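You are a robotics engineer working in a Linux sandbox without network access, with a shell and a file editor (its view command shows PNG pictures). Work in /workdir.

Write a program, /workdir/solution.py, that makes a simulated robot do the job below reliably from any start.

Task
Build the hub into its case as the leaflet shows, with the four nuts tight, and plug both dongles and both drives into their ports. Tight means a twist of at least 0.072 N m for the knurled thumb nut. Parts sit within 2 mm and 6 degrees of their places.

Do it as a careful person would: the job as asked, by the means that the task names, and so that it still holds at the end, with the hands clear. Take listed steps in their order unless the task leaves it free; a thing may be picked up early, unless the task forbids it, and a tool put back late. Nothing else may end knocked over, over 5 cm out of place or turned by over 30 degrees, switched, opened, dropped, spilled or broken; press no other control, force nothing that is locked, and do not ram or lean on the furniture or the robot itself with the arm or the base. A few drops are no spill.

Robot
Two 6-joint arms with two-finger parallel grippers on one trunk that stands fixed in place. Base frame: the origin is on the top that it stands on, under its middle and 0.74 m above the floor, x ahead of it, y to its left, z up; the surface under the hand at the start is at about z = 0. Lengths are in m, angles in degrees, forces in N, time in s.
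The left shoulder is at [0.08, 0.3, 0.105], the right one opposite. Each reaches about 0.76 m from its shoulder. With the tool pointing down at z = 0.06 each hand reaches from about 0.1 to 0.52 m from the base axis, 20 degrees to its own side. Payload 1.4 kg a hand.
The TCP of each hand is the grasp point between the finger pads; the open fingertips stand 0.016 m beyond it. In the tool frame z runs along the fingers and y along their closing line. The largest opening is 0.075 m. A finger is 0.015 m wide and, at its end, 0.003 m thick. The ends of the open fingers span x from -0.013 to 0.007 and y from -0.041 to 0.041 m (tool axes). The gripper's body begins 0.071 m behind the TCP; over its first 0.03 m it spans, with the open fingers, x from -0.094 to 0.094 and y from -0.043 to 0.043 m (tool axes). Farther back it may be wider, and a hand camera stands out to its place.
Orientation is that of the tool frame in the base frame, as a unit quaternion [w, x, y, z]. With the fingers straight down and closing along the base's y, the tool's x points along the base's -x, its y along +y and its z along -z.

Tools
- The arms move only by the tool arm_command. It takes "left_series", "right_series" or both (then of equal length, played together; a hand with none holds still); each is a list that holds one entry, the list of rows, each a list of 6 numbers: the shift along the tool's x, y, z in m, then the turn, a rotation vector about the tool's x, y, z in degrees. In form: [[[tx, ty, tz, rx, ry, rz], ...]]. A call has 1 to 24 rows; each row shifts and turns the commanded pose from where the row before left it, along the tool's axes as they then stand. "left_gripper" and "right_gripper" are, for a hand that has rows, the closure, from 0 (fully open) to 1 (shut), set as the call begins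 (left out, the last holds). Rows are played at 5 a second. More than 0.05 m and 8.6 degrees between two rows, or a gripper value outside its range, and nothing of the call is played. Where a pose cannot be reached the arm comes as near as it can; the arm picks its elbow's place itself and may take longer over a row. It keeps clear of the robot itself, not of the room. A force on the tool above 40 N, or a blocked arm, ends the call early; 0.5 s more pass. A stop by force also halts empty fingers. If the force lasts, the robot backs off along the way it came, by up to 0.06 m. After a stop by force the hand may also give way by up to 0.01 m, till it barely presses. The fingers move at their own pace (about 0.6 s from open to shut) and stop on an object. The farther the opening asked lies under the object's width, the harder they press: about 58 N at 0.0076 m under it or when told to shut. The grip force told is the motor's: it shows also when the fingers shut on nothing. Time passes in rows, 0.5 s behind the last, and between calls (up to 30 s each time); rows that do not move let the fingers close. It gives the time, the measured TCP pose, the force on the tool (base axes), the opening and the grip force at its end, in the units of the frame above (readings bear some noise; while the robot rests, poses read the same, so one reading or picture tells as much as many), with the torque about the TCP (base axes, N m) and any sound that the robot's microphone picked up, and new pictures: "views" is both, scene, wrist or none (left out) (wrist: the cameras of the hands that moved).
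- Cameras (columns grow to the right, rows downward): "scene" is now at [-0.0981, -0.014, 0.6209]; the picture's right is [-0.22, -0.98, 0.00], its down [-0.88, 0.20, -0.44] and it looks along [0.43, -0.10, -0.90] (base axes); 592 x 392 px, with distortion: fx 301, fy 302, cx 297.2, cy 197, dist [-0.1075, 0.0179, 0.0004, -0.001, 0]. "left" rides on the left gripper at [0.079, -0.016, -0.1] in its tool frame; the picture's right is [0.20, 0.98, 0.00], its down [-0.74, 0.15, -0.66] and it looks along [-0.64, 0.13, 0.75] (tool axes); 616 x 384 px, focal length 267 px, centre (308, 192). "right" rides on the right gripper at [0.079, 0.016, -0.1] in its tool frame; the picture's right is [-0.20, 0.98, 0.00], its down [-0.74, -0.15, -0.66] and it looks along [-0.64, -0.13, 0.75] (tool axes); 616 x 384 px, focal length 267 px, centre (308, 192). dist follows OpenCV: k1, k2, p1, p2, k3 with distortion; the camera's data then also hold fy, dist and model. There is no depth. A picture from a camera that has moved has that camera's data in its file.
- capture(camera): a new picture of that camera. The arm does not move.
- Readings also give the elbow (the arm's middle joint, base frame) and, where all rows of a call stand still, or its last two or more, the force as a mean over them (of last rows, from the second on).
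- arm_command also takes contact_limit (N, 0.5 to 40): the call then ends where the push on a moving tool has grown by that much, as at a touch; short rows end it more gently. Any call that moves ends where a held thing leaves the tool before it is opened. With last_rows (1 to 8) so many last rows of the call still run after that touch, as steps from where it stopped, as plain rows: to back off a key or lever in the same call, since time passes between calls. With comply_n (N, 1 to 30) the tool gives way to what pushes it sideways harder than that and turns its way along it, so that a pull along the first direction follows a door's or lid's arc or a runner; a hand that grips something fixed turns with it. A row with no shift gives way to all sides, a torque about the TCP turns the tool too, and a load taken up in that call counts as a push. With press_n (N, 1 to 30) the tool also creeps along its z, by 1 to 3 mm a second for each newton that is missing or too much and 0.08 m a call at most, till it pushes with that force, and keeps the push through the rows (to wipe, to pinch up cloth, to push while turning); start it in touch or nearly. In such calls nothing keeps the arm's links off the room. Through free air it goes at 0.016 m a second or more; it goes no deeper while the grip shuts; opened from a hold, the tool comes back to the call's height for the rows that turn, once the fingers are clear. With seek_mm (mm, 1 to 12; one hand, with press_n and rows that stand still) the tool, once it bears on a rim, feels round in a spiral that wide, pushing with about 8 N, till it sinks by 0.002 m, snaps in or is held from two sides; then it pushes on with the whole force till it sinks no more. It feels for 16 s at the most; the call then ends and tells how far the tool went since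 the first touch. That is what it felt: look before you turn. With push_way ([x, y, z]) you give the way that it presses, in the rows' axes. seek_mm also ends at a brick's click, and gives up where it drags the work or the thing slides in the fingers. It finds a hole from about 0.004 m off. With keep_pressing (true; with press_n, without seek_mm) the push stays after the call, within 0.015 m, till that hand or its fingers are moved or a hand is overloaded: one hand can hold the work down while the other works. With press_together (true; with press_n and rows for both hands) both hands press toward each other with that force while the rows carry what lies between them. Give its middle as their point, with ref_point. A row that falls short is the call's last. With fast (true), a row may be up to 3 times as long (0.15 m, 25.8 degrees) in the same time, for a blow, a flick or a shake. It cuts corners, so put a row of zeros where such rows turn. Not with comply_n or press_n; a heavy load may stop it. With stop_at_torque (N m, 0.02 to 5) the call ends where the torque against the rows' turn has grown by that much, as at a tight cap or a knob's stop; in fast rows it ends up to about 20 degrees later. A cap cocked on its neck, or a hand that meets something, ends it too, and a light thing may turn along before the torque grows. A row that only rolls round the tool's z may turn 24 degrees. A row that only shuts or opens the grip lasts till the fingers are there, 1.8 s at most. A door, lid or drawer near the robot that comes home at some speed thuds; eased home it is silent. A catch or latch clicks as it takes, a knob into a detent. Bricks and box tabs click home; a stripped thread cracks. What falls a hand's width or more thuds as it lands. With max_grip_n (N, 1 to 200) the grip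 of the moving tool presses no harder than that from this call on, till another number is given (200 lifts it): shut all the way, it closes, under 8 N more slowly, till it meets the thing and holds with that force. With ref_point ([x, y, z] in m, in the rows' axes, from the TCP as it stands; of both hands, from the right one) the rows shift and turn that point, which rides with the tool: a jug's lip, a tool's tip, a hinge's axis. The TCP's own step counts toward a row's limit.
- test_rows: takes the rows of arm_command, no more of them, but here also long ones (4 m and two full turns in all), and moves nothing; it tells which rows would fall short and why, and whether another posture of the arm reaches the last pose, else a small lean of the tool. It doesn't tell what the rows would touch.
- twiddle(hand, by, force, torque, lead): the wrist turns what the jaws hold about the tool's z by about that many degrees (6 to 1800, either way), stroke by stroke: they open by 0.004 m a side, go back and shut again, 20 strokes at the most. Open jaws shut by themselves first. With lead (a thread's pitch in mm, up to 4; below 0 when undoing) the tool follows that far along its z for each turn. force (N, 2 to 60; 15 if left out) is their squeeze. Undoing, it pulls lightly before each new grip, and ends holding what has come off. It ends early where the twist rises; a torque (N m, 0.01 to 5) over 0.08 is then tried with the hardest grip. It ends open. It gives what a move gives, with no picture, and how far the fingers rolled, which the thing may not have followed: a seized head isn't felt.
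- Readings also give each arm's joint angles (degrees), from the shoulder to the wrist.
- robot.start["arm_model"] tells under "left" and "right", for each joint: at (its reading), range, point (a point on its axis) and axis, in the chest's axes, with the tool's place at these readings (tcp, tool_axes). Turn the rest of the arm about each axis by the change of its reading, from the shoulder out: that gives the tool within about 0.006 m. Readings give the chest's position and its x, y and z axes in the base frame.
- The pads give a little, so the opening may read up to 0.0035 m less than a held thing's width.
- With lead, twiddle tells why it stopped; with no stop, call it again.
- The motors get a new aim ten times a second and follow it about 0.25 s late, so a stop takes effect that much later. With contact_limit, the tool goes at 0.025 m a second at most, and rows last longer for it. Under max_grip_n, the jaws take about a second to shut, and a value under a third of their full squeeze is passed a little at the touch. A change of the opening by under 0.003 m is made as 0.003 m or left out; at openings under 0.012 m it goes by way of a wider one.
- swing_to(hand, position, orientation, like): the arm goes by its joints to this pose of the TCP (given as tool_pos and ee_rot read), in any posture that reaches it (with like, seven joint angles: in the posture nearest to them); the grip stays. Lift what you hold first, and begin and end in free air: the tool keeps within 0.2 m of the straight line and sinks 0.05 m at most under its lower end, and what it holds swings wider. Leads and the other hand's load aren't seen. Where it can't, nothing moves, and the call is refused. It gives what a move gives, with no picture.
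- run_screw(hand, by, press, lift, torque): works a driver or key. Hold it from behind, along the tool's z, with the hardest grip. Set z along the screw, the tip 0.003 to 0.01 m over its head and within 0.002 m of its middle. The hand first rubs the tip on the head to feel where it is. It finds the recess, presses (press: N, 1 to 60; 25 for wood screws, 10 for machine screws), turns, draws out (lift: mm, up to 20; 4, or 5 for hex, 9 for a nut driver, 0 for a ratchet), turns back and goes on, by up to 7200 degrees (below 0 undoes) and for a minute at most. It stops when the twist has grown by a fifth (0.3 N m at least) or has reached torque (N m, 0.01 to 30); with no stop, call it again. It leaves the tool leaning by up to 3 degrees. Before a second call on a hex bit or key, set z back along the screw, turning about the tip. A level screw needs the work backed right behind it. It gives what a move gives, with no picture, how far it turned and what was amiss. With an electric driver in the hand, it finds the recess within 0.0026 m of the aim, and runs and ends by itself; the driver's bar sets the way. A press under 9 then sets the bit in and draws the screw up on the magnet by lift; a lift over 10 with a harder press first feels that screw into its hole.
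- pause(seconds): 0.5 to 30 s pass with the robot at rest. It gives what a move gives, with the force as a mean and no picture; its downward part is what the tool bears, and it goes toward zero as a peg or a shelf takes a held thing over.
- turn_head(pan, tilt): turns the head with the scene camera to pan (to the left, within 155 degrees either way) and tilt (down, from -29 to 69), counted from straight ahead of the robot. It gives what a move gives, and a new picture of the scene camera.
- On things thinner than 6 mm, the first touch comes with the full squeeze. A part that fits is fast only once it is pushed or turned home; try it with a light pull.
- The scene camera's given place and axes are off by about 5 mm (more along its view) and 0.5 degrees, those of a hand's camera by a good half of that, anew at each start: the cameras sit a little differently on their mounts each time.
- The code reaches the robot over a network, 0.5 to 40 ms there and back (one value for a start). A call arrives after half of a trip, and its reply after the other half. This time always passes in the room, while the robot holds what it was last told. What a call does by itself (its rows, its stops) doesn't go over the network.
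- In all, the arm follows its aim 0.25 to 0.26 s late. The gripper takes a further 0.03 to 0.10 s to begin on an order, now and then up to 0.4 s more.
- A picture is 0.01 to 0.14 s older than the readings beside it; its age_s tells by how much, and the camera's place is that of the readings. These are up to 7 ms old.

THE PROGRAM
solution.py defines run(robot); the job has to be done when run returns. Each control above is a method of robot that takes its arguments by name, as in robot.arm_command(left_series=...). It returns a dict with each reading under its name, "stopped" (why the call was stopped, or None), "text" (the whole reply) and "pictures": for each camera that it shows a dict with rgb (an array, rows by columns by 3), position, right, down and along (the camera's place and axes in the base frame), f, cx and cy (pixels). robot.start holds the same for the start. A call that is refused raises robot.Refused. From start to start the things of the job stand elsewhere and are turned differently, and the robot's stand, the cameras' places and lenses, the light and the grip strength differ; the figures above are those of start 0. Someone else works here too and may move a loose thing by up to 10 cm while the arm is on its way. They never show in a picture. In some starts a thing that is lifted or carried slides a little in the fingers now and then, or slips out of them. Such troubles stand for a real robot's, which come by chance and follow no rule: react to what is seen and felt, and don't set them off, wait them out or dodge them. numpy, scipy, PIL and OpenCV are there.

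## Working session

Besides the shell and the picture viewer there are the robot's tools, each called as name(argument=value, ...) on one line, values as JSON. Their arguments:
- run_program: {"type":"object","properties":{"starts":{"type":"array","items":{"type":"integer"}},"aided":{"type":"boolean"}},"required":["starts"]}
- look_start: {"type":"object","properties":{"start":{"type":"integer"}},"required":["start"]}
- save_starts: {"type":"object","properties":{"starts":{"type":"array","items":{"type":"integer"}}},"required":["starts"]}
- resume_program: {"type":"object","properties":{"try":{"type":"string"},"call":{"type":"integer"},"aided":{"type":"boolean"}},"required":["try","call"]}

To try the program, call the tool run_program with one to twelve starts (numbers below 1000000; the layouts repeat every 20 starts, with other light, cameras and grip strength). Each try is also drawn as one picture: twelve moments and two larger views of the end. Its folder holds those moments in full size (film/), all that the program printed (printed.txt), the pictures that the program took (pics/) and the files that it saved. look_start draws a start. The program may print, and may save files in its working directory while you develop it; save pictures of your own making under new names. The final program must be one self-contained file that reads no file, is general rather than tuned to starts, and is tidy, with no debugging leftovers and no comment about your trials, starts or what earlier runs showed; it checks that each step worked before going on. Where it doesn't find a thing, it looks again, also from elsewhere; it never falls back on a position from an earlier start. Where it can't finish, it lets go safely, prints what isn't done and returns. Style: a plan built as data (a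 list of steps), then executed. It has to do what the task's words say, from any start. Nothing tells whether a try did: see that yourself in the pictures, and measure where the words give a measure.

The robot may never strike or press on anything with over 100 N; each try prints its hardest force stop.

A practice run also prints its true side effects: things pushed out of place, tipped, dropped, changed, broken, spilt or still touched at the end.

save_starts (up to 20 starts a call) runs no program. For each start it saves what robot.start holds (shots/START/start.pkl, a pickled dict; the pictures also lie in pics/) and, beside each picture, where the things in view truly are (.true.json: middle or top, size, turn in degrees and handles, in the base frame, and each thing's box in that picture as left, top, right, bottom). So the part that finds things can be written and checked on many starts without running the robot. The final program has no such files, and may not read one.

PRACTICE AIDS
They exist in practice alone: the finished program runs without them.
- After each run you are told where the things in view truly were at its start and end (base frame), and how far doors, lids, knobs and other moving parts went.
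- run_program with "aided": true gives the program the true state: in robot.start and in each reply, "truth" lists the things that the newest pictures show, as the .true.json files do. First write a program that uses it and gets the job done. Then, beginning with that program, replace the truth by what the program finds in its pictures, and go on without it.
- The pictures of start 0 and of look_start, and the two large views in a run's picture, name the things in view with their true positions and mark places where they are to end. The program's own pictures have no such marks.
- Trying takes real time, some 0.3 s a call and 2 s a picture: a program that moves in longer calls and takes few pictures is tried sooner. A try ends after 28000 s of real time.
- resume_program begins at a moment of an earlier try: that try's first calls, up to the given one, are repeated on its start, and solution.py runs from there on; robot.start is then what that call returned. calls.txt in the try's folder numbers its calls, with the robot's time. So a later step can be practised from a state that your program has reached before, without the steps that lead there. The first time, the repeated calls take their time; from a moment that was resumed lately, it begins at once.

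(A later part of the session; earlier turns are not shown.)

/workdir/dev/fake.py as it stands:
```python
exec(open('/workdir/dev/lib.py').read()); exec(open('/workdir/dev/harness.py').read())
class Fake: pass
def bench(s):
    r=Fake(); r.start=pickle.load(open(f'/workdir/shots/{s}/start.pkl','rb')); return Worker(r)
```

run_program(starts=[200,201,202,203,204,205,206,207,208,209,210,211], aided=true)

```text
start 200: the program ran to its end; ended at 2200 s after 1197 calls; force stops 0; side effects: none; picture: runs/042_start200/film.png
truly, at the start (base frame, m): soldered hub middle [0.321, 0.18, 0.028], turned -90.0 degrees; case cover middle [0.321, -0.09, 0.026], turned -90.0 degrees; long spacer middle [0.165, 0.123, 0.003], turned 178.0 degrees; knurled thumb nut middle [0.37, 0.03, 0.015], turned 173.0 degrees; knurled thumb nut middle [0.428, 0.233, 0.015], turned 5.0 degrees; knurled thumb nut middle [0.335, 0.091, 0.015], turned 38.0 degrees; knurled thumb nut middle [0.441, 0.162, 0.015], turned -59.0 degrees; short dongle middle [0.399, 0.155, 0.023], turned -90.0 degrees; long drive middle [0.387, -0.11, 0.023], turned -90.0 degrees; short dongle middle [0.399, -0.065, 0.023], turned -90.0 degrees; long drive middle [0.387, 0.2, 0.023], turned -90.0 degrees; yellow towel middle [0.311, 0.431, 0.022], its own corners [[0.363, 0.542, 0.007], [0.267, 0.53, 0.001], [0.25, 0.473, 0.009], [0.389, 0.339, 0.001]], 20% lying open; teal t-shirt middle [0.268, -0.529, 0.046], its own corners (two of the hem, then the upper outer ends) [[0.169, -0.486, 0.002], [0.201, -0.505, 0.001], [0.171, -0.569, 0.03], [0.171, -0.554, 0.004]], the middle of its top edge [0.326, -0.55, 0.078], 12% lying open; case bottom middle [0.311, 0.045, 0.043], turned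 -90.0 degrees; case kit board middle [0.321, 0.045, 0.015], turned -90.0 degrees; hub case leaflet middle [0.593, 0.047, 0.133], turned -91.0 degrees
truly, at the end (base frame, m): soldered hub middle [0.311, 0.044, 0.044], turned -90.0 degrees; case cover middle [0.311, 0.044, 0.055], turned -90.0 degrees; long spacer middle [0.334, 0.067, 0.047], turned 8.0 degrees; knurled thumb nut middle [0.334, 0.021, 0.061], turned -165.0 degrees; knurled thumb nut middle [0.287, 0.021, 0.061], turned 12.0 degrees; knurled thumb nut middle [0.334, 0.067, 0.061], turned -33.0 degrees; knurled thumb nut middle [0.287, 0.067, 0.061], turned -61.0 degrees; short dongle middle [0.299, 0.078, 0.044], turned 180.0 degrees; long drive middle [0.323, 0.09, 0.044], turned 180.0 degrees; short dongle middle [0.323, 0.01, 0.044], turned 0.0 degrees; long drive middle [0.299, -0.002, 0.044], turned 0.0 degrees; teal t-shirt middle [0.268, -0.529, 0.046], its own corners (two of the hem, then the upper outer ends) [[0.169, -0.486, 0.002], [0.201, -0.505, 0.001], [0.171, -0.569, 0.03], [0.171, -0.554, 0.004]], the middle of its top edge [0.326, -0.55, 0.078], 12% lying open; yellow towel middle [0.311, 0.431, 0.022], its own corners [[0.363, 0.542, 0.007], [0.267, 0.53, 0.001], [0.25, 0.473, 0.009], [0.389, 0.339, 0.001]], 20% lying open
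[1122] STEP 17 plug_in blue drive [-11.85 -65.5   12.45]

start 201: the program ran to its end; ended at 3103 s after 1630 calls; force stops 2, the hardest at 40 N; side effects: none; picture: runs/042_start201/film.png
truly, at the start (base frame, m): soldered hub middle [0.371, 0.23, 0.028], turned -90.0 degrees; case cover middle [0.371, -0.04, 0.026], turned -90.0 degrees; knurled thumb nut middle [0.405, -0.131, 0.006], turned 0.0 degrees; short dongle middle [0.449, 0.205, 0.023], turned -90.0 degrees; long drive middle [0.437, -0.06, 0.023], turned -90.0 degrees; short dongle middle [0.449, -0.015, 0.023], turned -90.0 degrees; long drive middle [0.437, 0.25, 0.023], turned -90.0 degrees; yellow towel middle [0.361, 0.481, 0.022], its own corners [[0.413, 0.592, 0.007], [0.317, 0.58, 0.001], [0.3, 0.523, 0.009], [0.439, 0.389, 0.001]], 20% lying open; teal t-shirt middle [0.318, -0.479, 0.046], its own corners (two of the hem, then the upper outer ends) [[0.219, -0.436, 0.002], [0.251, -0.455, 0.001], [0.221, -0.519, 0.03], [0.221, -0.504, 0.004]], the middle of its top edge [0.376, -0.5, 0.078], 12% lying open; case bottom middle [0.361, 0.095, 0.043], turned -90.0 degrees; case kit board middle [0.371, 0.095, 0.015], turned -90.0 degrees; hub case leaflet middle [0.645, 0.082, 0.133], turned -91.0 degrees
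truly, at the end (base frame, m): soldered hub middle [0.361, 0.094, 0.044], turned -90.0 degrees; case cover middle [0.361, 0.094, 0.055], turned -90.0 degrees; long spacer middle [0.337, 0.071, 0.047], turned -54.0 degrees; short spacer middle [0.337, 0.071, 0.036], turned 163.0 degrees; knurled thumb nut middle [0.337, 0.071, 0.061], turned -60.0 degrees; short dongle middle [0.349, 0.128, 0.044], turned -180.0 degrees; long drive middle [0.372, 0.14, 0.044], turned -180.0 degrees; short dongle middle [0.373, 0.06, 0.044], turned 0.0 degrees; long drive middle [0.349, 0.048, 0.045], turned 0.0 degrees; teal t-shirt middle [0.318, -0.479, 0.046], its own corners (two of the hem, then the upper outer ends) [[0.219, -0.436, 0.002], [0.251, -0.455, 0.001], [0.221, -0.519, 0.03], [0.221, -0.504, 0.004]], the middle of its top edge [0.376, -0.5, 0.078], 12% lying open; yellow towel middle [0.361, 0.481, 0.022], its own corners [[0.413, 0.592, 0.007], [0.317, 0.58, 0.001], [0.3, 0.523, 0.009], [0.439, 0.389, 0.001]], 20% lying open; case bottom middle [0.36, 0.094, 0.043], turned -90.0 degrees; case kit board middle [0.371, 0.094, 0.015], turned -90.0 degrees
[221] RETRY the spacer does not come off its peg
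[245] RETRY the hand does not get down to the short spacer
[784] RETRY the hand does not get down to the nut
[981] RETRY the hand does not get down to the nut
[1229] RETRY the nut has fallen off its post
[1556] STEP 17 plug_in blue drive [-11.85 -65.5   12.45]

start 202: the program ran to its end; ended at 2371 s after 1266 calls; force stops 0; side effects: none; picture: runs/042_start202/film.png
truly, at the start (base frame, m): soldered hub middle [0.321, 0.08, 0.028], turned -90.0 degrees; case cover middle [0.321, -0.19, 0.026], turned -90.0 degrees; knurled thumb nut middle [0.463, -0.164, 0.015], turned -32.0 degrees; knurled thumb nut middle [0.439, 0.161, 0.015], turned 110.0 degrees; short dongle middle [0.399, 0.055, 0.023], turned -90.0 degrees; long drive middle [0.387, -0.21, 0.023], turned -90.0 degrees; short dongle middle [0.399, -0.165, 0.023], turned -90.0 degrees; long drive middle [0.387, 0.1, 0.023], turned -90.0 degrees; yellow towel middle [0.311, 0.331, 0.022], its own corners [[0.363, 0.442, 0.007], [0.267, 0.43, 0.001], [0.25, 0.373, 0.009], [0.389, 0.239, 0.001]], 20% lying open; case bottom middle [0.311, -0.055, 0.043], turned -90.0 degrees; case kit board middle [0.321, -0.055, 0.015], turned -90.0 degrees; hub case leaflet middle [0.597, -0.032, 0.133], turned -90.0 degrees; teal t-shirt middle [0.268, -0.629, 0.046], its own corners (two of the hem, then the upper outer ends) [[0.169, -0.586, 0.002], [0.201, -0.605, 0.001], [0.171, -0.669, 0.03], [0.171, -0.654, 0.004]], the middle of its top edge [0.326, -0.65, 0.078], 12% lying open
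truly, at the end (base frame, m): soldered hub middle [0.311, -0.057, 0.044], turned -90.0 degrees; case cover middle [0.311, -0.057, 0.055], turned -90.0 degrees; short spacer middle [0.334, -0.034, 0.036], turned -22.0 degrees; long spacer middle [0.334, -0.08, 0.047], turned 157.0 degrees; short spacer middle [0.287, -0.034, 0.036], turned -19.0 degrees; long spacer middle [0.287, -0.034, 0.047], turned 3.0 degrees; long spacer middle [0.334, -0.034, 0.047], turned 118.0 degrees; knurled thumb nut middle [0.287, -0.034, 0.061], turned -22.0 degrees; knurled thumb nut middle [0.287, -0.08, 0.061], turned 175.0 degrees; knurled thumb nut middle [0.334, -0.034, 0.061], turned 92.0 degrees; knurled thumb nut middle [0.334, -0.081, 0.061], turned 43.0 degrees; short dongle middle [0.299, -0.023, 0.044], turned 180.0 degrees; long drive middle [0.323, -0.011, 0.044], turned 180.0 degrees; short dongle middle [0.323, -0.091, 0.044], turned 0.0 degrees; long drive middle [0.299, -0.103, 0.045], turned 0.0 degrees; yellow towel middle [0.311, 0.331, 0.022], its own corners [[0.363, 0.442, 0.007], [0.267, 0.43, 0.001], [0.25, 0.373, 0.009], [0.389, 0.239, 0.001]], 20% lying open
[1039] RETRY the dongle sits badly in the jaws
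[1173] RETRY the red drive is not where it was
[1222] STEP 17 plug_in blue drive [-11.85 -65.5   12.45]

start 203: the program ran to its end; ended at 2690 s after 1371 calls; force stops 0; side effects: none; picture: runs/042_start203/film.png
truly, at the start (base frame, m): soldered hub middle [0.371, 0.08, 0.028], turned -90.0 degrees; case cover middle [0.371, -0.19, 0.026], turned -90.0 degrees; knurled thumb nut middle [0.389, -0.108, 0.015], turned -18.0 degrees; short dongle middle [0.449, 0.055, 0.023], turned -90.0 degrees; long drive middle [0.437, -0.21, 0.023], turned -90.0 degrees; short dongle middle [0.449, -0.165, 0.023], turned -90.0 degrees; long drive middle [0.437, 0.1, 0.023], turned -90.0 degrees; yellow towel middle [0.361, 0.331, 0.022], its own corners [[0.413, 0.442, 0.007], [0.317, 0.43, 0.001], [0.3, 0.373, 0.009], [0.439, 0.239, 0.001]], 20% lying open; case bottom middle [0.361, -0.055, 0.043], turned -90.0 degrees; case kit board middle [0.371, -0.055, 0.015], turned -90.0 degrees; teal t-shirt middle [0.318, -0.629, 0.046], its own corners (two of the hem, then the upper outer ends) [[0.219, -0.586, 0.002], [0.251, -0.605, 0.001], [0.221, -0.669, 0.03], [0.221, -0.654, 0.004]], the middle of its top edge [0.376, -0.65, 0.078], 12% lying open; hub case leaflet middle [0.64, -0.036, 0.133], turned -89.0 degrees
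truly, at the end (base frame, m): soldered hub middle [0.36, -0.055, 0.044], turned -90.0 degrees; case cover middle [0.361, -0.055, 0.055], turned -90.0 degrees; short spacer middle [0.384, -0.032, 0.036], turned 64.0 degrees; long spacer middle [0.337, -0.079, 0.047], turned -5.0 degrees; long spacer middle [0.384, -0.078, 0.047], turned -94.0 degrees; short spacer middle [0.337, -0.032, 0.036], turned -22.0 degrees; long spacer middle [0.337, -0.032, 0.047], turned 115.0 degrees; long spacer middle [0.384, -0.032, 0.047], turned -23.0 degrees; knurled thumb nut middle [0.384, -0.078, 0.061], turned 134.0 degrees; knurled thumb nut middle [0.384, -0.032, 0.061], turned 90.0 degrees; knurled thumb nut middle [0.337, -0.078, 0.061], turned -87.0 degrees; knurled thumb nut middle [0.337, -0.032, 0.061], turned -32.0 degrees; short dongle middle [0.349, -0.022, 0.044], turned 180.0 degrees; long drive middle [0.373, -0.01, 0.044], turned 180.0 degrees; short dongle middle [0.372, -0.089, 0.044], turned 0.0 degrees; long drive middle [0.349, -0.101, 0.044], turned 1.0 degrees
[174] RETRY the spacer does not come off its peg
[237] RETRY the spacer does not come off its peg
[285] RETRY the spacer does not come off its peg
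[324] RETRY the spacer does not come off its peg
[513] RETRY the nut is not where it was
[1020] RETRY the hand does not get down to the nut
[1323] STEP 17 plug_in blue drive [-11.85 -65.5   12.45]

start 204: the program ran to its end; ended at 2098 s after 1121 calls; force stops 0; side effects: none; picture: runs/042_start204/film.png
truly, at the start (base frame, m): soldered hub middle [0.371, 0.18, 0.028], turned -90.0 degrees; case cover middle [0.371, -0.09, 0.026], turned -90.0 degrees; knurled thumb nut middle [0.49, 0.249, 0.015], turned -107.0 degrees; knurled thumb nut middle [0.34, 0.253, 0.015], turned -151.0 degrees; knurled thumb nut middle [0.416, 0.037, 0.015], turned 146.0 degrees; knurled thumb nut middle [0.384, -0.039, 0.015], turned -89.0 degrees; short dongle middle [0.449, 0.155, 0.023], turned -90.0 degrees; long drive middle [0.437, -0.11, 0.023], turned -90.0 degrees; short dongle middle [0.449, -0.065, 0.023], turned -90.0 degrees; long drive middle [0.437, 0.2, 0.023], turned -90.0 degrees; yellow towel middle [0.361, 0.431, 0.022], its own corners [[0.413, 0.542, 0.007], [0.317, 0.53, 0.001], [0.3, 0.473, 0.009], [0.439, 0.339, 0.001]], 20% lying open; teal t-shirt middle [0.318, -0.529, 0.046], its own corners (two of the hem, then the upper outer ends) [[0.219, -0.486, 0.002], [0.251, -0.505, 0.001], [0.221, -0.569, 0.03], [0.221, -0.554, 0.004]], the middle of its top edge [0.376, -0.55, 0.078], 12% lying open; case bottom middle [0.361, 0.045, 0.043], turned -90.0 degrees; case kit board middle [0.371, 0.045, 0.015], turned -90.0 degrees; hub case leaflet middle [0.635, 0.068, 0.133], turned -89.0 degrees
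truly, at the end (base frame, m): soldered hub middle [0.361, 0.045, 0.044], turned -91.0 degrees; case cover middle [0.361, 0.045, 0.055], turned -90.0 degrees; short spacer middle [0.384, 0.022, 0.036], turned -153.0 degrees; long spacer middle [0.384, 0.022, 0.047], turned -162.0 degrees; knurled thumb nut middle [0.338, 0.069, 0.061], turned -167.0 degrees; knurled thumb nut middle [0.338, 0.022, 0.061], turned -125.0 degrees; knurled thumb nut middle [0.384, 0.022, 0.061], turned 99.0 degrees; knurled thumb nut middle [0.385, 0.068, 0.061], turned 72.0 degrees; short dongle middle [0.35, 0.079, 0.044], turned 179.0 degrees; long drive middle [0.417, -0.122, 0.018], turned -87.0 degrees; short dongle middle [0.373, 0.011, 0.044], turned -1.0 degrees; long drive middle [0.437, 0.201, 0.023], turned -90.0 degrees; teal t-shirt middle [0.318, -0.529, 0.046], its own corners (two of the hem, then the upper outer ends) [[0.219, -0.486, 0.002], [0.251, -0.505, 0.001], [0.221, -0.569, 0.03], [0.221, -0.554, 0.004]], the middle of its top edge [0.376, -0.55, 0.078], 12% lying open; yellow towel middle [0.361, 0.431, 0.022], its own corners [[0.413, 0.542, 0.007], [0.317, 0.53, 0.001], [0.3, 0.473, 0.009], [0.439, 0.339, 0.001]], 20% lying open
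[1108] RETRY the red drive is not to be found
[1110] RETRY the red drive is not to be found
[1112] RETRY the red drive is not to be found
[1114] RETRY the red drive is not to be found
[1116] RETRY the red drive is not to be found
[1121] ENDED the red drive is not to be found
[1086] STEP 16 plug_in red drive [11.85 65.5  12.45]

start 205: the program ran to its end; ended at 2340 s after 1247 calls; force stops 0; side effects: none; picture: runs/042_start205/film.png
truly, at the start (base frame, m): soldered hub middle [0.321, 0.18, 0.028], turned -90.0 degrees; case cover middle [0.321, -0.09, 0.026], turned -90.0 degrees; knurled thumb nut middle [0.412, -0.196, 0.005], turned -113.0 degrees; short dongle middle [0.399, 0.155, 0.023], turned -90.0 degrees; long drive middle [0.387, -0.11, 0.023], turned -90.0 degrees; short dongle middle [0.399, -0.065, 0.023], turned -90.0 degrees; long drive middle [0.387, 0.2, 0.023], turned -90.0 degrees; yellow towel middle [0.311, 0.431, 0.022], its own corners [[0.363, 0.542, 0.007], [0.267, 0.53, 0.001], [0.25, 0.473, 0.009], [0.389, 0.339, 0.001]], 20% lying open; teal t-shirt middle [0.268, -0.529, 0.046], its own corners (two of the hem, then the upper outer ends) [[0.169, -0.486, 0.002], [0.201, -0.505, 0.001], [0.171, -0.569, 0.03], [0.171, -0.554, 0.004]], the middle of its top edge [0.326, -0.55, 0.078], 12% lying open; case bottom middle [0.311, 0.045, 0.043], turned -90.0 degrees; case kit board middle [0.321, 0.045, 0.015], turned -90.0 degrees; hub case leaflet middle [0.591, 0.047, 0.133], turned -91.0 degrees
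truly, at the end (base frame, m): soldered hub middle [0.311, 0.046, 0.044], turned -90.0 degrees; case cover middle [0.311, 0.046, 0.055], turned -90.0 degrees; long spacer middle [0.334, 0.069, 0.047], turned 108.0 degrees; knurled thumb nut middle [0.287, 0.023, 0.061], turned 0.0 degrees; short dongle middle [0.299, 0.08, 0.044], turned 180.0 degrees; long drive middle [0.323, 0.092, 0.044], turned 180.0 degrees; short dongle middle [0.323, 0.012, 0.044], turned 0.0 degrees; long drive middle [0.299, 0.0, 0.045], turned 0.0 degrees; teal t-shirt middle [0.268, -0.529, 0.046], its own corners (two of the hem, then the upper outer ends) [[0.169, -0.486, 0.002], [0.201, -0.505, 0.001], [0.171, -0.569, 0.03], [0.171, -0.554, 0.004]], the middle of its top edge [0.326, -0.55, 0.078], 12% lying open; yellow towel middle [0.311, 0.431, 0.022], its own corners [[0.363, 0.542, 0.007], [0.267, 0.53, 0.001], [0.25, 0.473, 0.009], [0.389, 0.339, 0.001]], 20% lying open; blue test lead middle [0.343, 0.87, 0.002]
[1169] STEP 17 plug_in blue drive [-11.85 -65.5   12.45]

start 206: the program ran to its end; ended at 2228 s after 1193 calls; force stops 0; side effects: none; picture: runs/042_start206/film.png
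truly, at the start (base frame, m): soldered hub middle [0.371, 0.18, 0.028], turned -90.0 degrees; case cover middle [0.371, -0.09, 0.026], turned -90.0 degrees; knurled thumb nut middle [0.489, 0.065, 0.015], turned 50.0 degrees; knurled thumb nut middle [0.41, 0.129, 0.015], turned -80.0 degrees; knurled thumb nut middle [0.503, 0.11, 0.015], turned 29.0 degrees; short dongle middle [0.449, 0.155, 0.023], turned -90.0 degrees; long drive middle [0.437, -0.11, 0.023], turned -90.0 degrees; short dongle middle [0.449, -0.065, 0.023], turned -90.0 degrees; long drive middle [0.437, 0.2, 0.023], turned -90.0 degrees; yellow towel middle [0.361, 0.431, 0.022], its own corners [[0.413, 0.542, 0.007], [0.317, 0.53, 0.001], [0.3, 0.473, 0.009], [0.439, 0.339, 0.001]], 20% lying open; teal t-shirt middle [0.318, -0.529, 0.046], its own corners (two of the hem, then the upper outer ends) [[0.219, -0.486, 0.002], [0.251, -0.505, 0.001], [0.221, -0.569, 0.03], [0.221, -0.554, 0.004]], the middle of its top edge [0.376, -0.55, 0.078], 12% lying open; case bottom middle [0.361, 0.045, 0.043], turned -90.0 degrees; case kit board middle [0.371, 0.045, 0.015], turned -90.0 degrees; hub case leaflet middle [0.65, 0.035, 0.133], turned -90.0 degrees
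truly, at the end (base frame, m): soldered hub middle [0.36, 0.046, 0.044], turned -90.0 degrees; case cover middle [0.36, 0.045, 0.055], turned -90.0 degrees; short dongle middle [0.349, 0.08, 0.044], turned 180.0 degrees; long drive middle [0.373, 0.092, 0.044], turned 180.0 degrees; short dongle middle [0.373, 0.012, 0.044], turned 0.0 degrees; long drive middle [0.349, 0.0, 0.045], turned 0.0 degrees; teal t-shirt middle [0.318, -0.529, 0.046], its own corners (two of the hem, then the upper outer ends) [[0.219, -0.486, 0.002], [0.251, -0.505, 0.001], [0.221, -0.569, 0.03], [0.221, -0.554, 0.004]], the middle of its top edge [0.376, -0.55, 0.078], 12% lying open; yellow towel middle [0.361, 0.431, 0.022], its own corners [[0.413, 0.542, 0.007], [0.317, 0.53, 0.001], [0.3, 0.473, 0.009], [0.439, 0.339, 0.001]], 20% lying open; case bottom middle [0.361, 0.046, 0.043], turned -90.0 degrees
[1129] STEP 17 plug_in blue drive [-11.85 -65.5   12.45]

start 207: the program ran to its end; ended at 2339 s after 1231 calls; force stops 0; side effects: none; picture: runs/042_start207/film.png
truly, at the start (base frame, m): soldered hub middle [0.371, 0.13, 0.028], turned -90.0 degrees; case cover middle [0.371, -0.14, 0.026], turned -90.0 degrees; knurled thumb nut middle [0.451, 0.207, 0.015], turned -100.0 degrees; short dongle middle [0.449, 0.105, 0.023], turned -90.0 degrees; long drive middle [0.437, -0.16, 0.023], turned -90.0 degrees; short dongle middle [0.449, -0.115, 0.023], turned -90.0 degrees; long drive middle [0.437, 0.15, 0.023], turned -90.0 degrees; yellow towel middle [0.361, 0.381, 0.022], its own corners [[0.413, 0.492, 0.007], [0.317, 0.48, 0.001], [0.3, 0.423, 0.009], [0.439, 0.289, 0.001]], 20% lying open; teal t-shirt middle [0.318, -0.579,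 0.046], its own corners (two of the hem, then the upper outer ends) [[0.219, -0.536, 0.002], [0.251, -0.555, 0.001], [0.221, -0.619, 0.03], [0.221, -0.604, 0.004]], the middle of its top edge [0.376, -0.6, 0.078], 12% lying open; case bottom middle [0.361, -0.005, 0.043], turned -90.0 degrees; case kit board middle [0.371, -0.005, 0.015], turned -90.0 degrees; hub case leaflet middle [0.643, -0.021, 0.133], turned -89.0 degrees
truly, at the end (base frame, m): soldered hub middle [0.361, -0.004, 0.044], turned -90.0 degrees; case cover middle [0.361, -0.005, 0.055], turned -90.0 degrees; short spacer middle [0.384, 0.019, 0.036], turned -66.0 degrees; long spacer middle [0.384, -0.028, 0.047], turned 20.0 degrees; long spacer middle [0.384, 0.019, 0.047], turned -7.0 degrees; long spacer middle [0.338, -0.028, 0.047], turned 38.0 degrees; short spacer middle [0.337, 0.019, 0.036], turned -29.0 degrees; long spacer middle [0.338, 0.019, 0.047], turned 67.0 degrees; knurled thumb nut middle [0.384, 0.019, 0.061], turned -32.0 degrees; knurled thumb nut middle [0.337, 0.019, 0.061], turned -167.0 degrees; knurled thumb nut middle [0.384, -0.028, 0.061], turned 0.0 degrees; knurled thumb nut middle [0.337, -0.028, 0.061], turned -111.0 degrees; short dongle middle [0.349, 0.03, 0.044], turned 180.0 degrees; long drive middle [0.373, 0.041, 0.044], turned 180.0 degrees; short dongle middle [0.372, -0.038, 0.044], turned 0.0 degrees; long drive middle [0.349, -0.05, 0.044], turned 0.0 degrees
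[1185] STEP 17 plug_in blue drive [-11.85 -65.5   12.45]

start 208: the program ran to its end; ended at 2176 s after 1144 calls; force stops 0; side effects: none; picture: runs/042_start208/film.png
truly, at the start (base frame, m): soldered hub middle [0.321, 0.23, 0.028], turned -90.0 degrees; case cover middle [0.321, -0.04, 0.026], turned -90.0 degrees; knurled thumb nut middle [0.441, -0.118, 0.015], turned 109.0 degrees; knurled thumb nut middle [0.437, 0.273, 0.015], turned -2.0 degrees; short dongle middle [0.399, 0.205, 0.023], turned -90.0 degrees; long drive middle [0.387, -0.06, 0.023], turned -90.0 degrees; short dongle middle [0.399, -0.015, 0.023], turned -90.0 degrees; long drive middle [0.387, 0.25, 0.023], turned -90.0 degrees; yellow towel middle [0.311, 0.481, 0.022], its own corners [[0.363, 0.592, 0.007], [0.267, 0.58, 0.001], [0.25, 0.523, 0.009], [0.389, 0.389, 0.001]], 20% lying open; teal t-shirt middle [0.268, -0.479, 0.046], its own corners (two of the hem, then the upper outer ends) [[0.169, -0.436, 0.002], [0.201, -0.455, 0.001], [0.171, -0.519, 0.03], [0.171, -0.504, 0.004]], the middle of its top edge [0.326, -0.5, 0.078], 12% lying open; case bottom middle [0.311, 0.095, 0.043], turned -90.0 degrees; case kit board middle [0.321, 0.095, 0.015], turned -90.0 degrees; hub case leaflet middle [0.589, 0.106, 0.133], turned -91.0 degrees
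truly, at the end (base frame, m): soldered hub middle [0.31, 0.097, 0.044], turned -90.0 degrees; case cover middle [0.31, 0.097, 0.055], turned -90.0 degrees; short spacer middle [0.287, 0.073, 0.036], turned 157.0 degrees; long spacer middle [0.287, 0.073, 0.047], turned -113.0 degrees; knurled thumb nut middle [0.287, 0.074, 0.061], turned 69.0 degrees; short dongle middle [0.298, 0.131, 0.044], turned -180.0 degrees; long drive middle [0.322, 0.143, 0.044], turned -180.0 degrees; short dongle middle [0.323, 0.063, 0.044], turned 0.0 degrees; long drive middle [0.299, 0.051, 0.044], turned 1.0 degrees; teal t-shirt middle [0.268, -0.479, 0.046], its own corners (two of the hem, then the upper outer ends) [[0.169, -0.436, 0.002], [0.201, -0.455, 0.001], [0.171, -0.519, 0.03], [0.171, -0.504, 0.004]], the middle of its top edge [0.326, -0.5, 0.078], 12% lying open; yellow towel middle [0.311, 0.481, 0.022], its own corners [[0.363, 0.592, 0.007], [0.267, 0.58, 0.001], [0.25, 0.523, 0.009], [0.389, 0.389, 0.001]], 20% lying open; case bottom middle [0.311, 0.097, 0.043], turned -90.0 degrees; case kit board middle [0.321, 0.097, 0.015], turned -90.0 degrees
[1083] STEP 17 plug_in blue drive [-11.85 -65.5   12.45]

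start 209: the program ran to its end; ended at 2927 s after 1446 calls; force stops 0; side effects: none; picture: runs/042_start209/film.png
truly, at the start (base frame, m): soldered hub middle [0.371, 0.08, 0.028], turned -90.0 degrees; case cover middle [0.371, -0.19, 0.026], turned -90.0 degrees; knurled thumb nut middle [0.407, 0.187, 0.005], turned -136.0 degrees; knurled thumb nut middle [0.364, 0.176, 0.006], turned -151.0 degrees; knurled thumb nut middle [0.46, -0.253, 0.015], turned 3.0 degrees; knurled thumb nut middle [0.504, -0.081, 0.015], turned -164.0 degrees; short dongle middle [0.449, 0.055, 0.023], turned -90.0 degrees; long drive middle [0.437, -0.21, 0.023], turned -90.0 degrees; short dongle middle [0.449, -0.165, 0.023], turned -90.0 degrees; long drive middle [0.437, 0.1, 0.023], turned -90.0 degrees; yellow towel middle [0.361, 0.331, 0.022], its own corners [[0.413, 0.442, 0.007], [0.317, 0.43, 0.001], [0.3, 0.373, 0.009], [0.439, 0.239, 0.001]], 20% lying open; case bottom middle [0.361, -0.055, 0.043], turned -90.0 degrees; case kit board middle [0.371, -0.055, 0.015], turned -90.0 degrees; teal t-shirt middle [0.318, -0.629, 0.046], its own corners (two of the hem, then the upper outer ends) [[0.219, -0.586, 0.002], [0.251, -0.605, 0.001], [0.221, -0.669, 0.03], [0.221, -0.654, 0.004]], the middle of its top edge [0.376, -0.65, 0.078], 12% lying open; hub case leaflet middle [0.644, -0.034, 0.133], turned -89.0 degrees
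truly, at the end (base frame, m): soldered hub middle [0.36, -0.055, 0.044], turned -90.0 degrees; case cover middle [0.36, -0.055, 0.055], turned -91.0 degrees; short spacer middle [0.383, -0.032, 0.036], turned 142.0 degrees; long spacer middle [0.384, -0.031, 0.047], turned 111.0 degrees; short spacer middle [0.337, -0.032, 0.036], turned -29.0 degrees; long spacer middle [0.337, -0.031, 0.047], turned 68.0 degrees; long spacer middle [0.384, -0.078, 0.047], turned 124.0 degrees; knurled thumb nut middle [0.384, -0.032, 0.061], turned 53.0 degrees; knurled thumb nut middle [0.384, -0.078, 0.061], turned 94.0 degrees; knurled thumb nut middle [0.337, -0.078, 0.061], turned 49.0 degrees; knurled thumb nut middle [0.337, -0.032, 0.061], turned 12.0 degrees; short dongle middle [0.349, -0.021, 0.044], turned 180.0 degrees; long drive middle [0.373, -0.009, 0.044], turned 180.0 degrees; short dongle middle [0.373, -0.089, 0.044], turned 0.0 degrees; long drive middle [0.348, -0.101, 0.044], turned -1.0 degrees; teal t-shirt middle [0.318, -0.629, 0.046], its own corners (two of the hem, then the upper outer ends) [[0.219, -0.586, 0.002], [0.251, -0.605, 0.001], [0.221, -0.669, 0.03], [0.221, -0.654, 0.004]], the middle of its top edge [0.376, -0.65, 0.078], 12% lying open
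[191] MISSING ['nut']
[272] RETRY the spacer does not come off its peg
[849] RETRY the nut is not where it was
[876] RETRY the hand does not get down to the nut
[1087] RETRY the nut is not where it was
[1397] STEP 17 plug_in blue drive [-11.85 -65.5   12.45]

start 210: the program ran to its end; ended at 2401 s after 1285 calls; force stops 0; side effects: hc blue is still touched; picture: runs/042_start210/film.png
truly, at the start (base frame, m): soldered hub middle [0.371, 0.13, 0.028], turned -90.0 degrees; case cover middle [0.371, -0.14, 0.026], turned -90.0 degrees; knurled thumb nut middle [0.396, -0.19, 0.015], turned -60.0 degrees; knurled thumb nut middle [0.391, -0.094, 0.015], turned 94.0 degrees; short dongle middle [0.449, 0.105, 0.023], turned -90.0 degrees; long drive middle [0.437, -0.16, 0.023], turned -90.0 degrees; short dongle middle [0.449, -0.115, 0.023], turned -90.0 degrees; long drive middle [0.437, 0.15, 0.023], turned -90.0 degrees; yellow towel middle [0.361, 0.381, 0.022], its own corners [[0.413, 0.492, 0.007], [0.317, 0.48, 0.001], [0.3, 0.423, 0.009], [0.439, 0.289, 0.001]], 20% lying open; teal t-shirt middle [0.318, -0.579, 0.046], its own corners (two of the hem, then the upper outer ends) [[0.219, -0.536, 0.002], [0.251, -0.555, 0.001], [0.221, -0.619, 0.03], [0.221, -0.604, 0.004]], the middle of its top edge [0.376, -0.6, 0.078], 12% lying open; case bottom middle [0.361, -0.005, 0.043], turned -90.0 degrees; case kit board middle [0.371, -0.005, 0.015], turned -90.0 degrees; hub case leaflet middle [0.642, -0.009, 0.133], turned -89.0 degrees
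truly, at the end (base frame, m): soldered hub middle [0.361, -0.005, 0.044], turned -90.0 degrees; case cover middle [0.362, -0.005, 0.055], turned -90.0 degrees; short spacer middle [0.385, 0.019, 0.036], turned -48.0 degrees; long spacer middle [0.385, -0.028, 0.047], turned -68.0 degrees; long spacer middle [0.385, 0.018, 0.047], turned 3.0 degrees; long spacer middle [0.338, -0.028, 0.047], turned 160.0 degrees; short spacer middle [0.338, 0.018, 0.036], turned -31.0 degrees; long spacer middle [0.338, 0.018, 0.047], turned -29.0 degrees; knurled thumb nut middle [0.338, -0.028, 0.061], turned 12.0 degrees; knurled thumb nut middle [0.338, 0.018, 0.061], turned 147.0 degrees; knurled thumb nut middle [0.385, -0.028, 0.061], turned 146.0 degrees; knurled thumb nut middle [0.385, 0.018, 0.061], turned 2.0 degrees; short dongle middle [0.35, 0.029, 0.044], turned 179.0 degrees; long drive middle [0.373, 0.041, 0.045], turned -180.0 degrees; short dongle middle [0.374, -0.038, 0.044], turned 0.0 degrees; long drive middle [0.35, 0.172, 0.294], turned -88.0 degrees
While clearing the hands: no hand can move the blue drive.
While clearing the hands: there is no way for the hand.
[1269] RETRY no hand can move the blue drive
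[1272] RETRY no hand can move the blue drive
[1275] RETRY no hand can move the blue drive
[1278] RETRY no hand can move the blue drive
[1281] RETRY no hand can move the blue drive
[1285] ENDED no hand can move the blue drive
[1248] STEP 17 plug_in blue drive [-11.85 -65.5   12.45]

start 211: the program ran to its end; ended at 3353 s after 1384 calls; force stops 0; side effects: hc nut2 is still touched; picture: runs/042_start211/film.png
truly, at the start (base frame, m): soldered hub middle [0.271, 0.08, 0.028], turned -90.0 degrees; case cover middle [0.271, -0.19, 0.026], turned -90.0 degrees; knurled thumb nut middle [0.406, -0.247, 0.015], turned -22.0 degrees; short dongle middle [0.349, 0.055, 0.023], turned -90.0 degrees; long drive middle [0.337, -0.21, 0.023], turned -90.0 degrees; short dongle middle [0.349, -0.165, 0.023], turned -90.0 degrees; long drive middle [0.337, 0.1, 0.023], turned -90.0 degrees; yellow towel middle [0.261, 0.331, 0.022], its own corners [[0.313, 0.442, 0.007], [0.217, 0.43, 0.001], [0.2, 0.373, 0.009], [0.339, 0.239, 0.001]], 20% lying open; hub case leaflet middle [0.536, -0.061, 0.133], turned -91.0 degrees; case bottom middle [0.261, -0.055, 0.043], turned -90.0 degrees; case kit board middle [0.271, -0.055, 0.015], turned -90.0 degrees; teal t-shirt middle [0.218, -0.629, 0.046], its own corners (two of the hem, then the upper outer ends) [[0.119, -0.586, 0.002], [0.151, -0.605, 0.001], [0.121, -0.669, 0.03], [0.121, -0.654, 0.004]], the middle of its top edge [0.276, -0.65, 0.078], 12% lying open
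truly, at the end (base frame, m): soldered hub middle [0.184, -0.032, 0.028], turned -179.0 degrees; case cover middle [0.185, -0.032, 0.039], turned -179.0 degrees; knurled thumb nut middle [0.26, 0.473, 0.183], turned 151.0 degrees; knurled thumb nut middle [0.256, -0.086, 0.031], turned -123.0 degrees; short dongle middle [0.349, 0.055, 0.023], turned -90.0 degrees; long drive middle [0.337, -0.21, 0.023], turned -90.0 degrees; short dongle middle [0.349, -0.165, 0.023], turned -90.0 degrees; long drive middle [0.337, 0.1, 0.023], turned -90.0 degrees; yellow towel middle [0.261, 0.331, 0.022], its own corners [[0.313, 0.442, 0.007], [0.217, 0.43, 0.001], [0.2, 0.373, 0.009], [0.339, 0.239, 0.001]], 20% lying open; teal t-shirt middle [0.218, -0.629, 0.046], its own corners (two of the hem, then the upper outer ends) [[0.119, -0.586, 0.002], [0.151, -0.605, 0.001], [0.121, -0.669, 0.03], [0.121, -0.654, 0.004]], the middle of its top edge [0.276, -0.65, 0.078], 12% lying open; case kit board middle [0.271, -0.055, 0.015], turned -90.0 degrees
[704] RETRY the nut has fallen off its post
[830] RETRY the nut is not where it was
[1010] RETRY the nut has fallen off its post
[1210] RETRY the nut is not to be found
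[1379] RETRY the nut is not to be found
[1384] ENDED the nut is not to be found
[402] STEP 10 screw nut [-23.4 -23.4  29.1]
```

```bash
cd /workdir && cat dev/g.sh; cat dev/where.py; dev/g.sh 42 211 402 710 'pick|pecked|blocked|RETRY|TROUBLE|hold|grip|!' 170 | head -90
```

```text
#!/bin/bash
# g.sh run start from to [pattern] [width]
f=$(ls -d /workdir/runs/$(printf %03d $1)_start$2)/log.txt
awk -v a=$3 -v b=$4 '{n=substr($1,2)+0; if ($1 ~ /^\[[0-9]+\]$/) c=n; if (c>=a && c<=b) print}' $f | grep -E "${5:-.}" | sed 's/  */ /g; s/\[ /[/g; s/ \]/]/g' | cut -c1-${6:-170}
"""where.py run start regex [from to]: where matching things truly are, whenever that changes (world frame)"""
import sys,pickle,re,numpy as np
run,start,pat=sys.argv[1:4]
a,b=(int(x) for x in (sys.argv[4:6] or (0,99999)))
log,notes=pickle.load(open('/workdir/runs/%03d_start%s/rec.pkl'%(int(run),start),'rb'))
B=next(t['centre'] for n,k,r in log for t in r.get('truth') or [] if 'board' in t['name'])
seen=[];n=0
for i,(_,k,r) in enumerate(log):
    for t in r.get('truth') or []:
        if re.search(pat,t['name']) and 'centre' in t:
            c=np.round(1000*(np.array(t['centre'])-np.array(B)*(1,1,0))).astype(int)
            if not any(nm==t['name'] and np.abs(c-o).max()<=2 for nm,o in seen):
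                seen.append((t['name'],c))
                if a<=i<=b and n<40: print(i,t['name'],c,'tilt',t.get('tilt'),'yaw',t.get('yaw')); n+=1
[402] pick nut right [-27.97 -177.01 14.75] lean 0.0 yaw,tilt [15. 0.] -> [-33.4 -23.4 60.6] [165. 0.] merit -2.04
[410] grip 8 11.0 20.9
[421] pecked [-0.08 -0.41 0.05] [0.5 2.2 7.4]
[422] blocked [1.01 -0. -2.24] [-0.59 -1.99 -0.26]
[427] pecked [-0.31 0.85 -2.81] [0.8 1.6 5.1]
[428] blocked [-0.95 0.82 -5.01] [-0.55 -1.6 -0.16]
[435] pecked [2.48 0.81 -1.8] [-1.8 0.4 7.9]
[436] blocked [4.97 -0.31 -4.3] [-1.24 -6.3 -0.98]
[443] pecked [-1.44 -0.91 -1.17] [-1. 0.1 6.8]
[444] blocked [-0.03 -0.77 -3.79] [-1.5 -1.66 0.35]
[451] pecked [0.66 0.33 -1.2] [-1.4 0.9 4.1]
[452] blocked [2.34 -1.84 -3.31] [-2.38 -3.41 0.21]
[456] pecked [0.16 2.1 0.69] [0.9 2.9 4.6]
[457] blocked [0.65 2.74 -1.49] [2.12 -1.19 -1.27]
[464] pecked [1.74 1.2 0.44] [-1.3 1.7 4.1]
[465] blocked [5.1 0.47 -1.89] [0. -5.29 -1.3]
[465] TROUBLE in screw : the nut does not go in
[465] RETRY the nut does not go in
[474] grip 18.4 18.8 1.4
[475] pick nut right [-38.27 -130.71 14.75] lean 0.0 yaw,tilt [-0. 0.] -> [-33.4 -23.4 60.6] [120. 0.] merit -4.31
[482] grip 8 10.8 21.4
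[493] pecked [0.68 0.26 5.1] [-0.4 -0.9 0.2]
[500] pecked [-0.46 -0.37 4.52] [0.3 0. 0.9]
[501] blocked [-0.07 -0.12 2.51] [1.29 0.52 0.06]
[507] pecked [-0.35 -0.33 4.95] [1.1 0.7 0.1]
[508] blocked [-0.25 -0.12 3.04] [1.58 0.76 0.16]
[512] pecked [-1.23 0.61 5.18] [1.1 0.8 0.6]
[519] pecked [0.71 -2.05 4.55] [0. 0. 0.8]
[520] blocked [0.56 -1.38 2.38] [0.25 0.01 -0.05]
[527] grip 18.8 18.8 0.0
[529] hold 30 0.0 6
[536] grip 3 3.6 0.0
[536] TROUBLE in screw : the nut has fallen off its post
[536] RETRY the nut has fallen off its post
[647] pick nut right [-8.86 -79.33 14.75] lean 0.0 yaw,tilt [45. 0.] -> [-33.4 -23.4 60.6] [105. 0.] merit -5.28
[656] grip 8 10.4 28.7
[665] pecked [-0.85 -1.17 5.5] [0.2 -0.8 1.6]
[669] pecked [-0.47 -0.28 4.53] [0.7 -0.5 1.1]
[670] blocked [-0.03 0.5 2.64] [1.92 0.13 -0.]
[675] pecked [0.55 0.54 6.05] [0.9 0.5 0.2]
[682] pecked [-0.91 1.23 5.23] [-2.4 -0.2 2.1]
[689] pecked [0.99 -0.63 4.84] [0.2 -0.4 1.]
[690] blocked [0.78 -0.68 2.77] [1.06 -0.51 -0.42]
[696] grip 18.3 18.2 0.0
[697] hold 30 0.0 5
[704] grip 3 2.7 0.1
[704] TROUBLE in screw : the nut has fallen off its post
[704] RETRY the nut has fallen off its post
```

```bash
cd /workdir && python dev/where.py 42 211 'case bottom|cover|nut' 400 720 | head -70
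```

```text
413 knurled thumb nut [ -28 -177   29] tilt 1 yaw 70.0
414 knurled thumb nut [-33 -24  74] tilt 1 yaw -140.0
415 knurled thumb nut [-34 -22  70] tilt 1 yaw -140.0
418 knurled thumb nut [-36 -22  67] tilt 1 yaw -140.0
421 knurled thumb nut [-35 -23  64] tilt 1 yaw -140.0
426 case cover [-11  -1  58] tilt 2 yaw -92.0
429 case cover [-13  -5  59] tilt 4 yaw -98.0
429 knurled thumb nut [-38 -25  70] tilt 4 yaw -127.0
439 case cover [-10  -5  58] tilt 4 yaw -92.0
439 knurled thumb nut [-34 -27  68] tilt 4 yaw -127.0
467 case cover [-13  -4  71] tilt 6 yaw -91.0
467 knurled thumb nut [-36 -26  83] tilt 6 yaw -128.0
468 case cover [-87  22  39] tilt 0 yaw 178.0
468 knurled thumb nut [-109   47   48] tilt 4 yaw 158.0
470 case cover [-90  23  44] tilt 9 yaw 178.0
470 knurled thumb nut [-112   46   48] tilt 3 yaw 158.0
472 case cover [-93  23  45] tilt 11 yaw 178.0
472 knurled thumb nut [-116   46   48] tilt 6 yaw 160.0
475 case cover [-90  23  39] tilt 0 yaw -179.0
477 case cover [-84  21  39] tilt 0 yaw 177.0
477 knurled thumb nut [-105   46   47] tilt 0 yaw -67.0
485 knurled thumb nut [ -37 -131   29] tilt 0 yaw -11.0
486 knurled thumb nut [-30 -43  79] tilt 1 yaw 88.0
493 knurled thumb nut [-35 -23  59] tilt 1 yaw 109.0
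516 knurled thumb nut [-35 -19  67] tilt 2 yaw 108.0
519 knurled thumb nut [-35 -20  58] tilt 2 yaw 108.0
521 knurled thumb nut [-35 -20  55] tilt 2 yaw 79.0
523 knurled thumb nut [-32 -21  53] tilt 1 yaw 19.0
525 knurled thumb nut [-31 -24  55] tilt 2 yaw -42.0
526 knurled thumb nut [-30 -27  54] tilt 2 yaw -72.0
527 knurled thumb nut [-30 -19  32] tilt 90 yaw -4.0
586 case bottom [-83  21  27] tilt 0 yaw 177.0
659 knurled thumb nut [ -9 -79  27] tilt 0 yaw -108.0
661 knurled thumb nut [-33 -26  71] tilt 0 yaw -48.0
681 knurled thumb nut [-33 -23  67] tilt 0 yaw -49.0
692 knurled thumb nut [-35 -23  55] tilt 0 yaw -109.0
696 knurled thumb nut [-37 -27  34] tilt 63 yaw 173.0
```

```bash
cd /workdir && dev/g.sh 42 211 411 445 . 200 | head -60; cat dev/calls.py | head -20; cat dev/case.py | head -20; cat dev/v.py
```

```text
[412] look right note 150 placed share 0.72 n 438 [-0.6 0.06 0. 0.14 0.12 0.2] [0.22 0.53 0. 0. 0. 0.39]
[412] load note 151 share 0.66 n 47 [0.31 0.04 12.92] [0.18 0.09 0.01 0.01 -0.02 -0.]
[416] look right note 152 placed share 0.69 n 706 [0.22 -0.09 -0.33 -0.15 -0.02 0.08] [-0.35 0.17 0. 0. 0. -0.09]
[416] load note 153 share 0.59 n 46 [0.23 0.06 12.85] [0.07 0.04 0.07 -0.03 0.12 -0.]
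[420] approached [-0.07 -0.54 -1.22] trim [0.75 -0.08 -0.54]
[420] peck 0.0 0.0
[421] pecked [-0.08 -0.41 0.05] [0.5 2.2 7.4]
[422] look right note 154 placed share 0.69 n 710 [-0.13 0.46 -0.09 -0.06 0.18 0.03] [0.32 0.38 0. 0. 0. -0.31]
[422] load note 155 share 0.56 n 45 [0.23 0.07 12.82] [-0.01 0.01 0.03 -0.02 0.08 0.]
[422] blocked [1.01 -0. -2.24] [-0.59 -1.99 -0.26]
[422] load note 156 share 0.62 n 45 [-0.25 0.03 13.52] [0.49 0.08 0.05 0.01 -0.04 0.]
[424] look right note 157 placed share 0.7 n 703 [-0.54 0.17 0.15 -0.07 0.04 -0.07] [-1.03 0.99 0. 0. 0. -0.42]
[424] load note 158 share 0.66 n 47 [1.9 0.08 13.59] [-2.09 -0.5 -0.08 0.41 -1.53 0.]
[426] approached [0.14 0.41 -0.37] trim [-0.55 0.97 1.44]
[426] peck 0.0 0.0
[427] pecked [-0.31 0.85 -2.81] [0.8 1.6 5.1]
[428] look right note 159 placed share 0.65 n 674 [-0.13 0.1 -0.48 -0.02 0.19 0.03] [-0.98 0. 0. 0. 0. -1.7]
[428] load note 160 share 0.67 n 46 [2.09 0.09 13.67] [-0.19 -0.04 -0.08 0.01 -0.04 -0.]
[428] blocked [-0.95 0.82 -5.01] [-0.55 -1.6 -0.16]
[428] load note 161 share 0.48 n 41 [-0.16 0.08 17.06] [2.06 0.56 0.07 -0.04 0.16 0.]
[430] look right note 162 placed share 0.53 n 659 [-0.12 0.13 0.53 -0.19 0.14 0.08] [-0.79 -0.22 0. 0. 0. -0.1]
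[430] load note 163 share 0.62 n 45 [1.43 0.02 14.63] [-1.47 -0.46 2.46 0.48 -1.79 -0.]
[434] approached [2.25 0.62 -0.65] trim [6.79 4.67 1.26]
[434] peck 0.0 0.0
[435] pecked [2.48 0.81 -1.8] [-1.8 0.4 7.9]
[436] look right note 164 placed share 0.56 n 592 [-0.35 0.71 0.39 -0.32 0.25 0.05] [-0.15 -0.46 0. 0. 0. 0.9]
[436] load note 165 share 0.73 n 45 [1.38 -0.02 14.46] [0.06 -0.02 0.16 -0.05 0.2 0.]
[436] blocked [4.97 -0.31 -4.3] [-1.24 -6.3 -0.98]
[436] load note 166 share 0.54 n 45 [-0.41 -0.09 17.16] [1.66 0.44 0.02 -0.03 0.11 0.]
[438] look right note 167 placed share 0.57 n 622 [-0.17 0.41 0.86 -0.27 0.17 0.05] [-1.22 -0.22 0. 0. 0. 0.03]
[438] load note 168 share 0.58 n 47 [0.97 -0.12 14.98] [-1.22 -0.36 2.24 0.85 -3.19 -0.]
[442] approached [-0.03 -1.71 -0.05] trim [6.09 5.47 1.26]
[442] peck 1.05 0.0
[443] pecked [-1.44 -0.91 -1.17] [-1. 0.1 6.8]
[444] look right note 169 placed share 0.71 n 579 [-0.08 1.13 0.18 -0.06 0.17 -0.09] [-0.17 -0.77 0. 0. 0. -2.47]
[444] load note 170 share 0.73 n 48 [0.77 -0.17 14.71] [0.23 0.01 0.25 -0.03 0.13 0.]
[444] blocked [-0.03 -0.77 -3.79] [-1.5 -1.66 0.35]
[444] load note 171 share 0.5 n 47 [-0.8 -0.26 16.82] [1.35 0.32 0.02 -0.01 0.03 -0.]
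"""calls.py run start side from to: readings at each call"""
import sys,pickle,numpy as np
np.set_printoptions(precision=1,suppress=True,linewidth=200)
run,start,side,a,b=sys.argv[1:6]
log,notes=pickle.load(open('/workdir/runs/%03d_start%s/rec.pkl'%(int(run),start),'rb'))
for i in range(int(a),int(b)+1):
    n,k,r=log[i]
    if 'clock' not in r: print(i,n); continue
    rows=k.get(side+'_series')
    print(i,n,'rows',len(rows[0]) if rows else '-','g',k.get(side+'_gripper') and round(75*(1-k[side+'_gripper']),1),'t %.1f'%r['clock'],1000*np.array(r[side+'_tool_pos']),'F',np.array(r[side+'_wrist_force']),'w',round(1000*r[side+'_grip_width'],1),r[side+'_finger_force'],r.get('heard',''))
"""case.py run start from to: true pose of the cover / case and of nuts near it at each picture, when changed"""
import sys,pickle,numpy as np
run,start,a,b=sys.argv[1:5]
log,notes=pickle.load(open('/workdir/runs/%03d_start%s/rec.pkl'%(int(run),start),'rb'))
B=next(t['centre'] for n,k,r in log for t in r.get('truth') or [] if 'board' in t['name']); last=None
for i in range(int(a),min(int(b),len(log))):
    s=[]
    for t in log[i][2].get('truth') or []:
        c=np.round(1000*(np.array(t['centre'])-np.array(B)*(1,1,0))).astype(int) if 'centre' in t else None
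        if 'cover' in t['name']: s.insert(0,f"cover {c} yaw {t['yaw']:.0f} tilt {t.get('tilt')}")
        if 'nut' in t['name'] and np.abs(c[:2]).max()<75 and c[2]>30: s.append(f"nut {c} t{t.get('tilt')}")
    s=' | '.join(s)
    if s and s!=last: print(i,s); last=s
"""v.py half scale cols run:start:note[n],note.. ...   zoomed overlays round the fingertips (n: no overlay; b: both)"""
exec(open('/workdir/dev/fake.py').read())
def note_view(log,n):
    w=loads(n['state']); arm=[a for a in w.arms if a.side==n['side']][0]
    v=View(pic(log[n['call']][2]['pictures'][n['side']]),n['pose'],n['mount']); v.bodies=w.bodies(arm); return w,arm,v
if __name__=='__main__':
    half,scale,cols=int(sys.argv[1]),float(sys.argv[2]),int(sys.argv[3]); ims=[]; labels=[]
    for arg in sys.argv[4:]:
        r,s,ns=arg.split(':'); log,notes=load(int(r),int(s))
        for a in ns.split(','):
            n=notes[int(a.rstrip('nb'))]; w,arm,v=note_view(log,n)
            for B in [None] if a.endswith('n') else [None,v.bodies] if a.endswith('b') else [v.bodies]:
                ims.append(zoom(v,apply(v.pose@inv(v.mount),TIP+(-8,0,6)),half,scale,B) if half else overlay(v,B,scale=scale)); labels.append(f'{s}:{a}')
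    sheet(ims,cols,'/tmp/s.png',labels=labels)
```

```bash
cd /workdir && python dev/case.py 42 211 410 432; python dev/calls.py 42 211 right 413 432
```

```text
410 cover [-9  0 55] yaw -90 tilt 0
414 cover [-9  0 55] yaw -90 tilt 0 | nut [-33 -24  74] t1
415 cover [-9  0 55] yaw -90 tilt 0 | nut [-34 -22  70] t1
417 cover [-9  0 55] yaw -90 tilt 0 | nut [-35 -22  68] t1
418 cover [-9  0 55] yaw -90 tilt 0 | nut [-36 -22  67] t1
419 cover [-9  0 55] yaw -90 tilt 0 | nut [-36 -23  66] t1
420 cover [-9  0 55] yaw -90 tilt 0 | nut [-35 -22  68] t1
421 cover [-9  0 55] yaw -90 tilt 0 | nut [-35 -23  64] t1
423 cover [-10   0  56] yaw -90 tilt 2 | nut [-33 -23  65] t1
425 cover [-10   0  55] yaw -90 tilt 0 | nut [-34 -23  64] t0
426 cover [-11  -1  58] yaw -92 tilt 2 | nut [-35 -23  68] t2
427 cover [-11  -1  58] yaw -92 tilt 2 | nut [-35 -23  67] t2
429 cover [-13  -5  59] yaw -98 tilt 4 | nut [-38 -25  70] t4
431 cover [-13  -6  59] yaw -97 tilt 2 | nut [-39 -26  68] t1
413 arm_command rows 6 g None t 827.0 [ 240.4 -225.9   42.9] F [-0.3  0.5 -1.1] w 10.8 20.5 
414 arm_command rows 23 g None t 832.3 [229.8 -66.   89.7] F [ 0.9 -0.3  1. ] w 10.8 20.1 
415 arm_command rows 2 g None t 833.2 [228.6 -64.4  85.9] F [ 0.  -1.  -0.6] w 10.8 20.5 
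416 capture
417 arm_command rows 6 g None t 835.2 [228.  -64.6  84.5] F [0.3 0.  0.7] w 10.8 20.0 
418 arm_command rows 7 g None t 837.1 [226.9 -64.4  83.3] F [0.2 0.4 0.2] w 10.8 20.4 
419 arm_command rows 8 g None t 839.3 [226.9 -66.2  81.7] F [1.5 1.1 0.8] w 10.8 20.9 
420 arm_command rows 8 g None t 841.4 [228.8 -65.2  84.3] F [-0.7  0.9  0.3] w 10.8 20.1 
421 arm_command rows 8 g None t 843.5 [228.9 -65.5  80.1] F [0.5 2.2 7.4] w 10.8 20.4 
422 capture
423 arm_command rows 4 g None t 845.4 [228.5 -66.2  81.4] F [-1.1 -2.3 -3.9] w 10.4 18.9 
424 capture
425 arm_command rows 7 g None t 847.6 [226.4 -64.9  80. ] F [ 2.2  1.9 -0.3] w 10.4 18.4 
426 arm_command rows 8 g None t 849.8 [224.6 -64.   83.9] F [2.2 1.1 0.2] w 10.4 18.5 
427 arm_command rows 7 g None t 851.7 [224.8 -64.5  83.4] F [0.8 1.6 5.1] w 10.4 18.6 
428 capture
429 arm_command rows 5 g None t 853.8 [223.  -66.9  86.3] F [-1.  -1.  -5.3] w 10.4 18.3 
430 capture
431 arm_command rows 6 g None t 856.3 [221.  -67.9  84.4] F [0.2 1.1 0.8] w 10.4 18.2 
432 arm_command rows 7 g None t 858.2 [221.5 -66.3  84.6] F [-0.7 -1.4  0.6] w 10.4 18.4 
```

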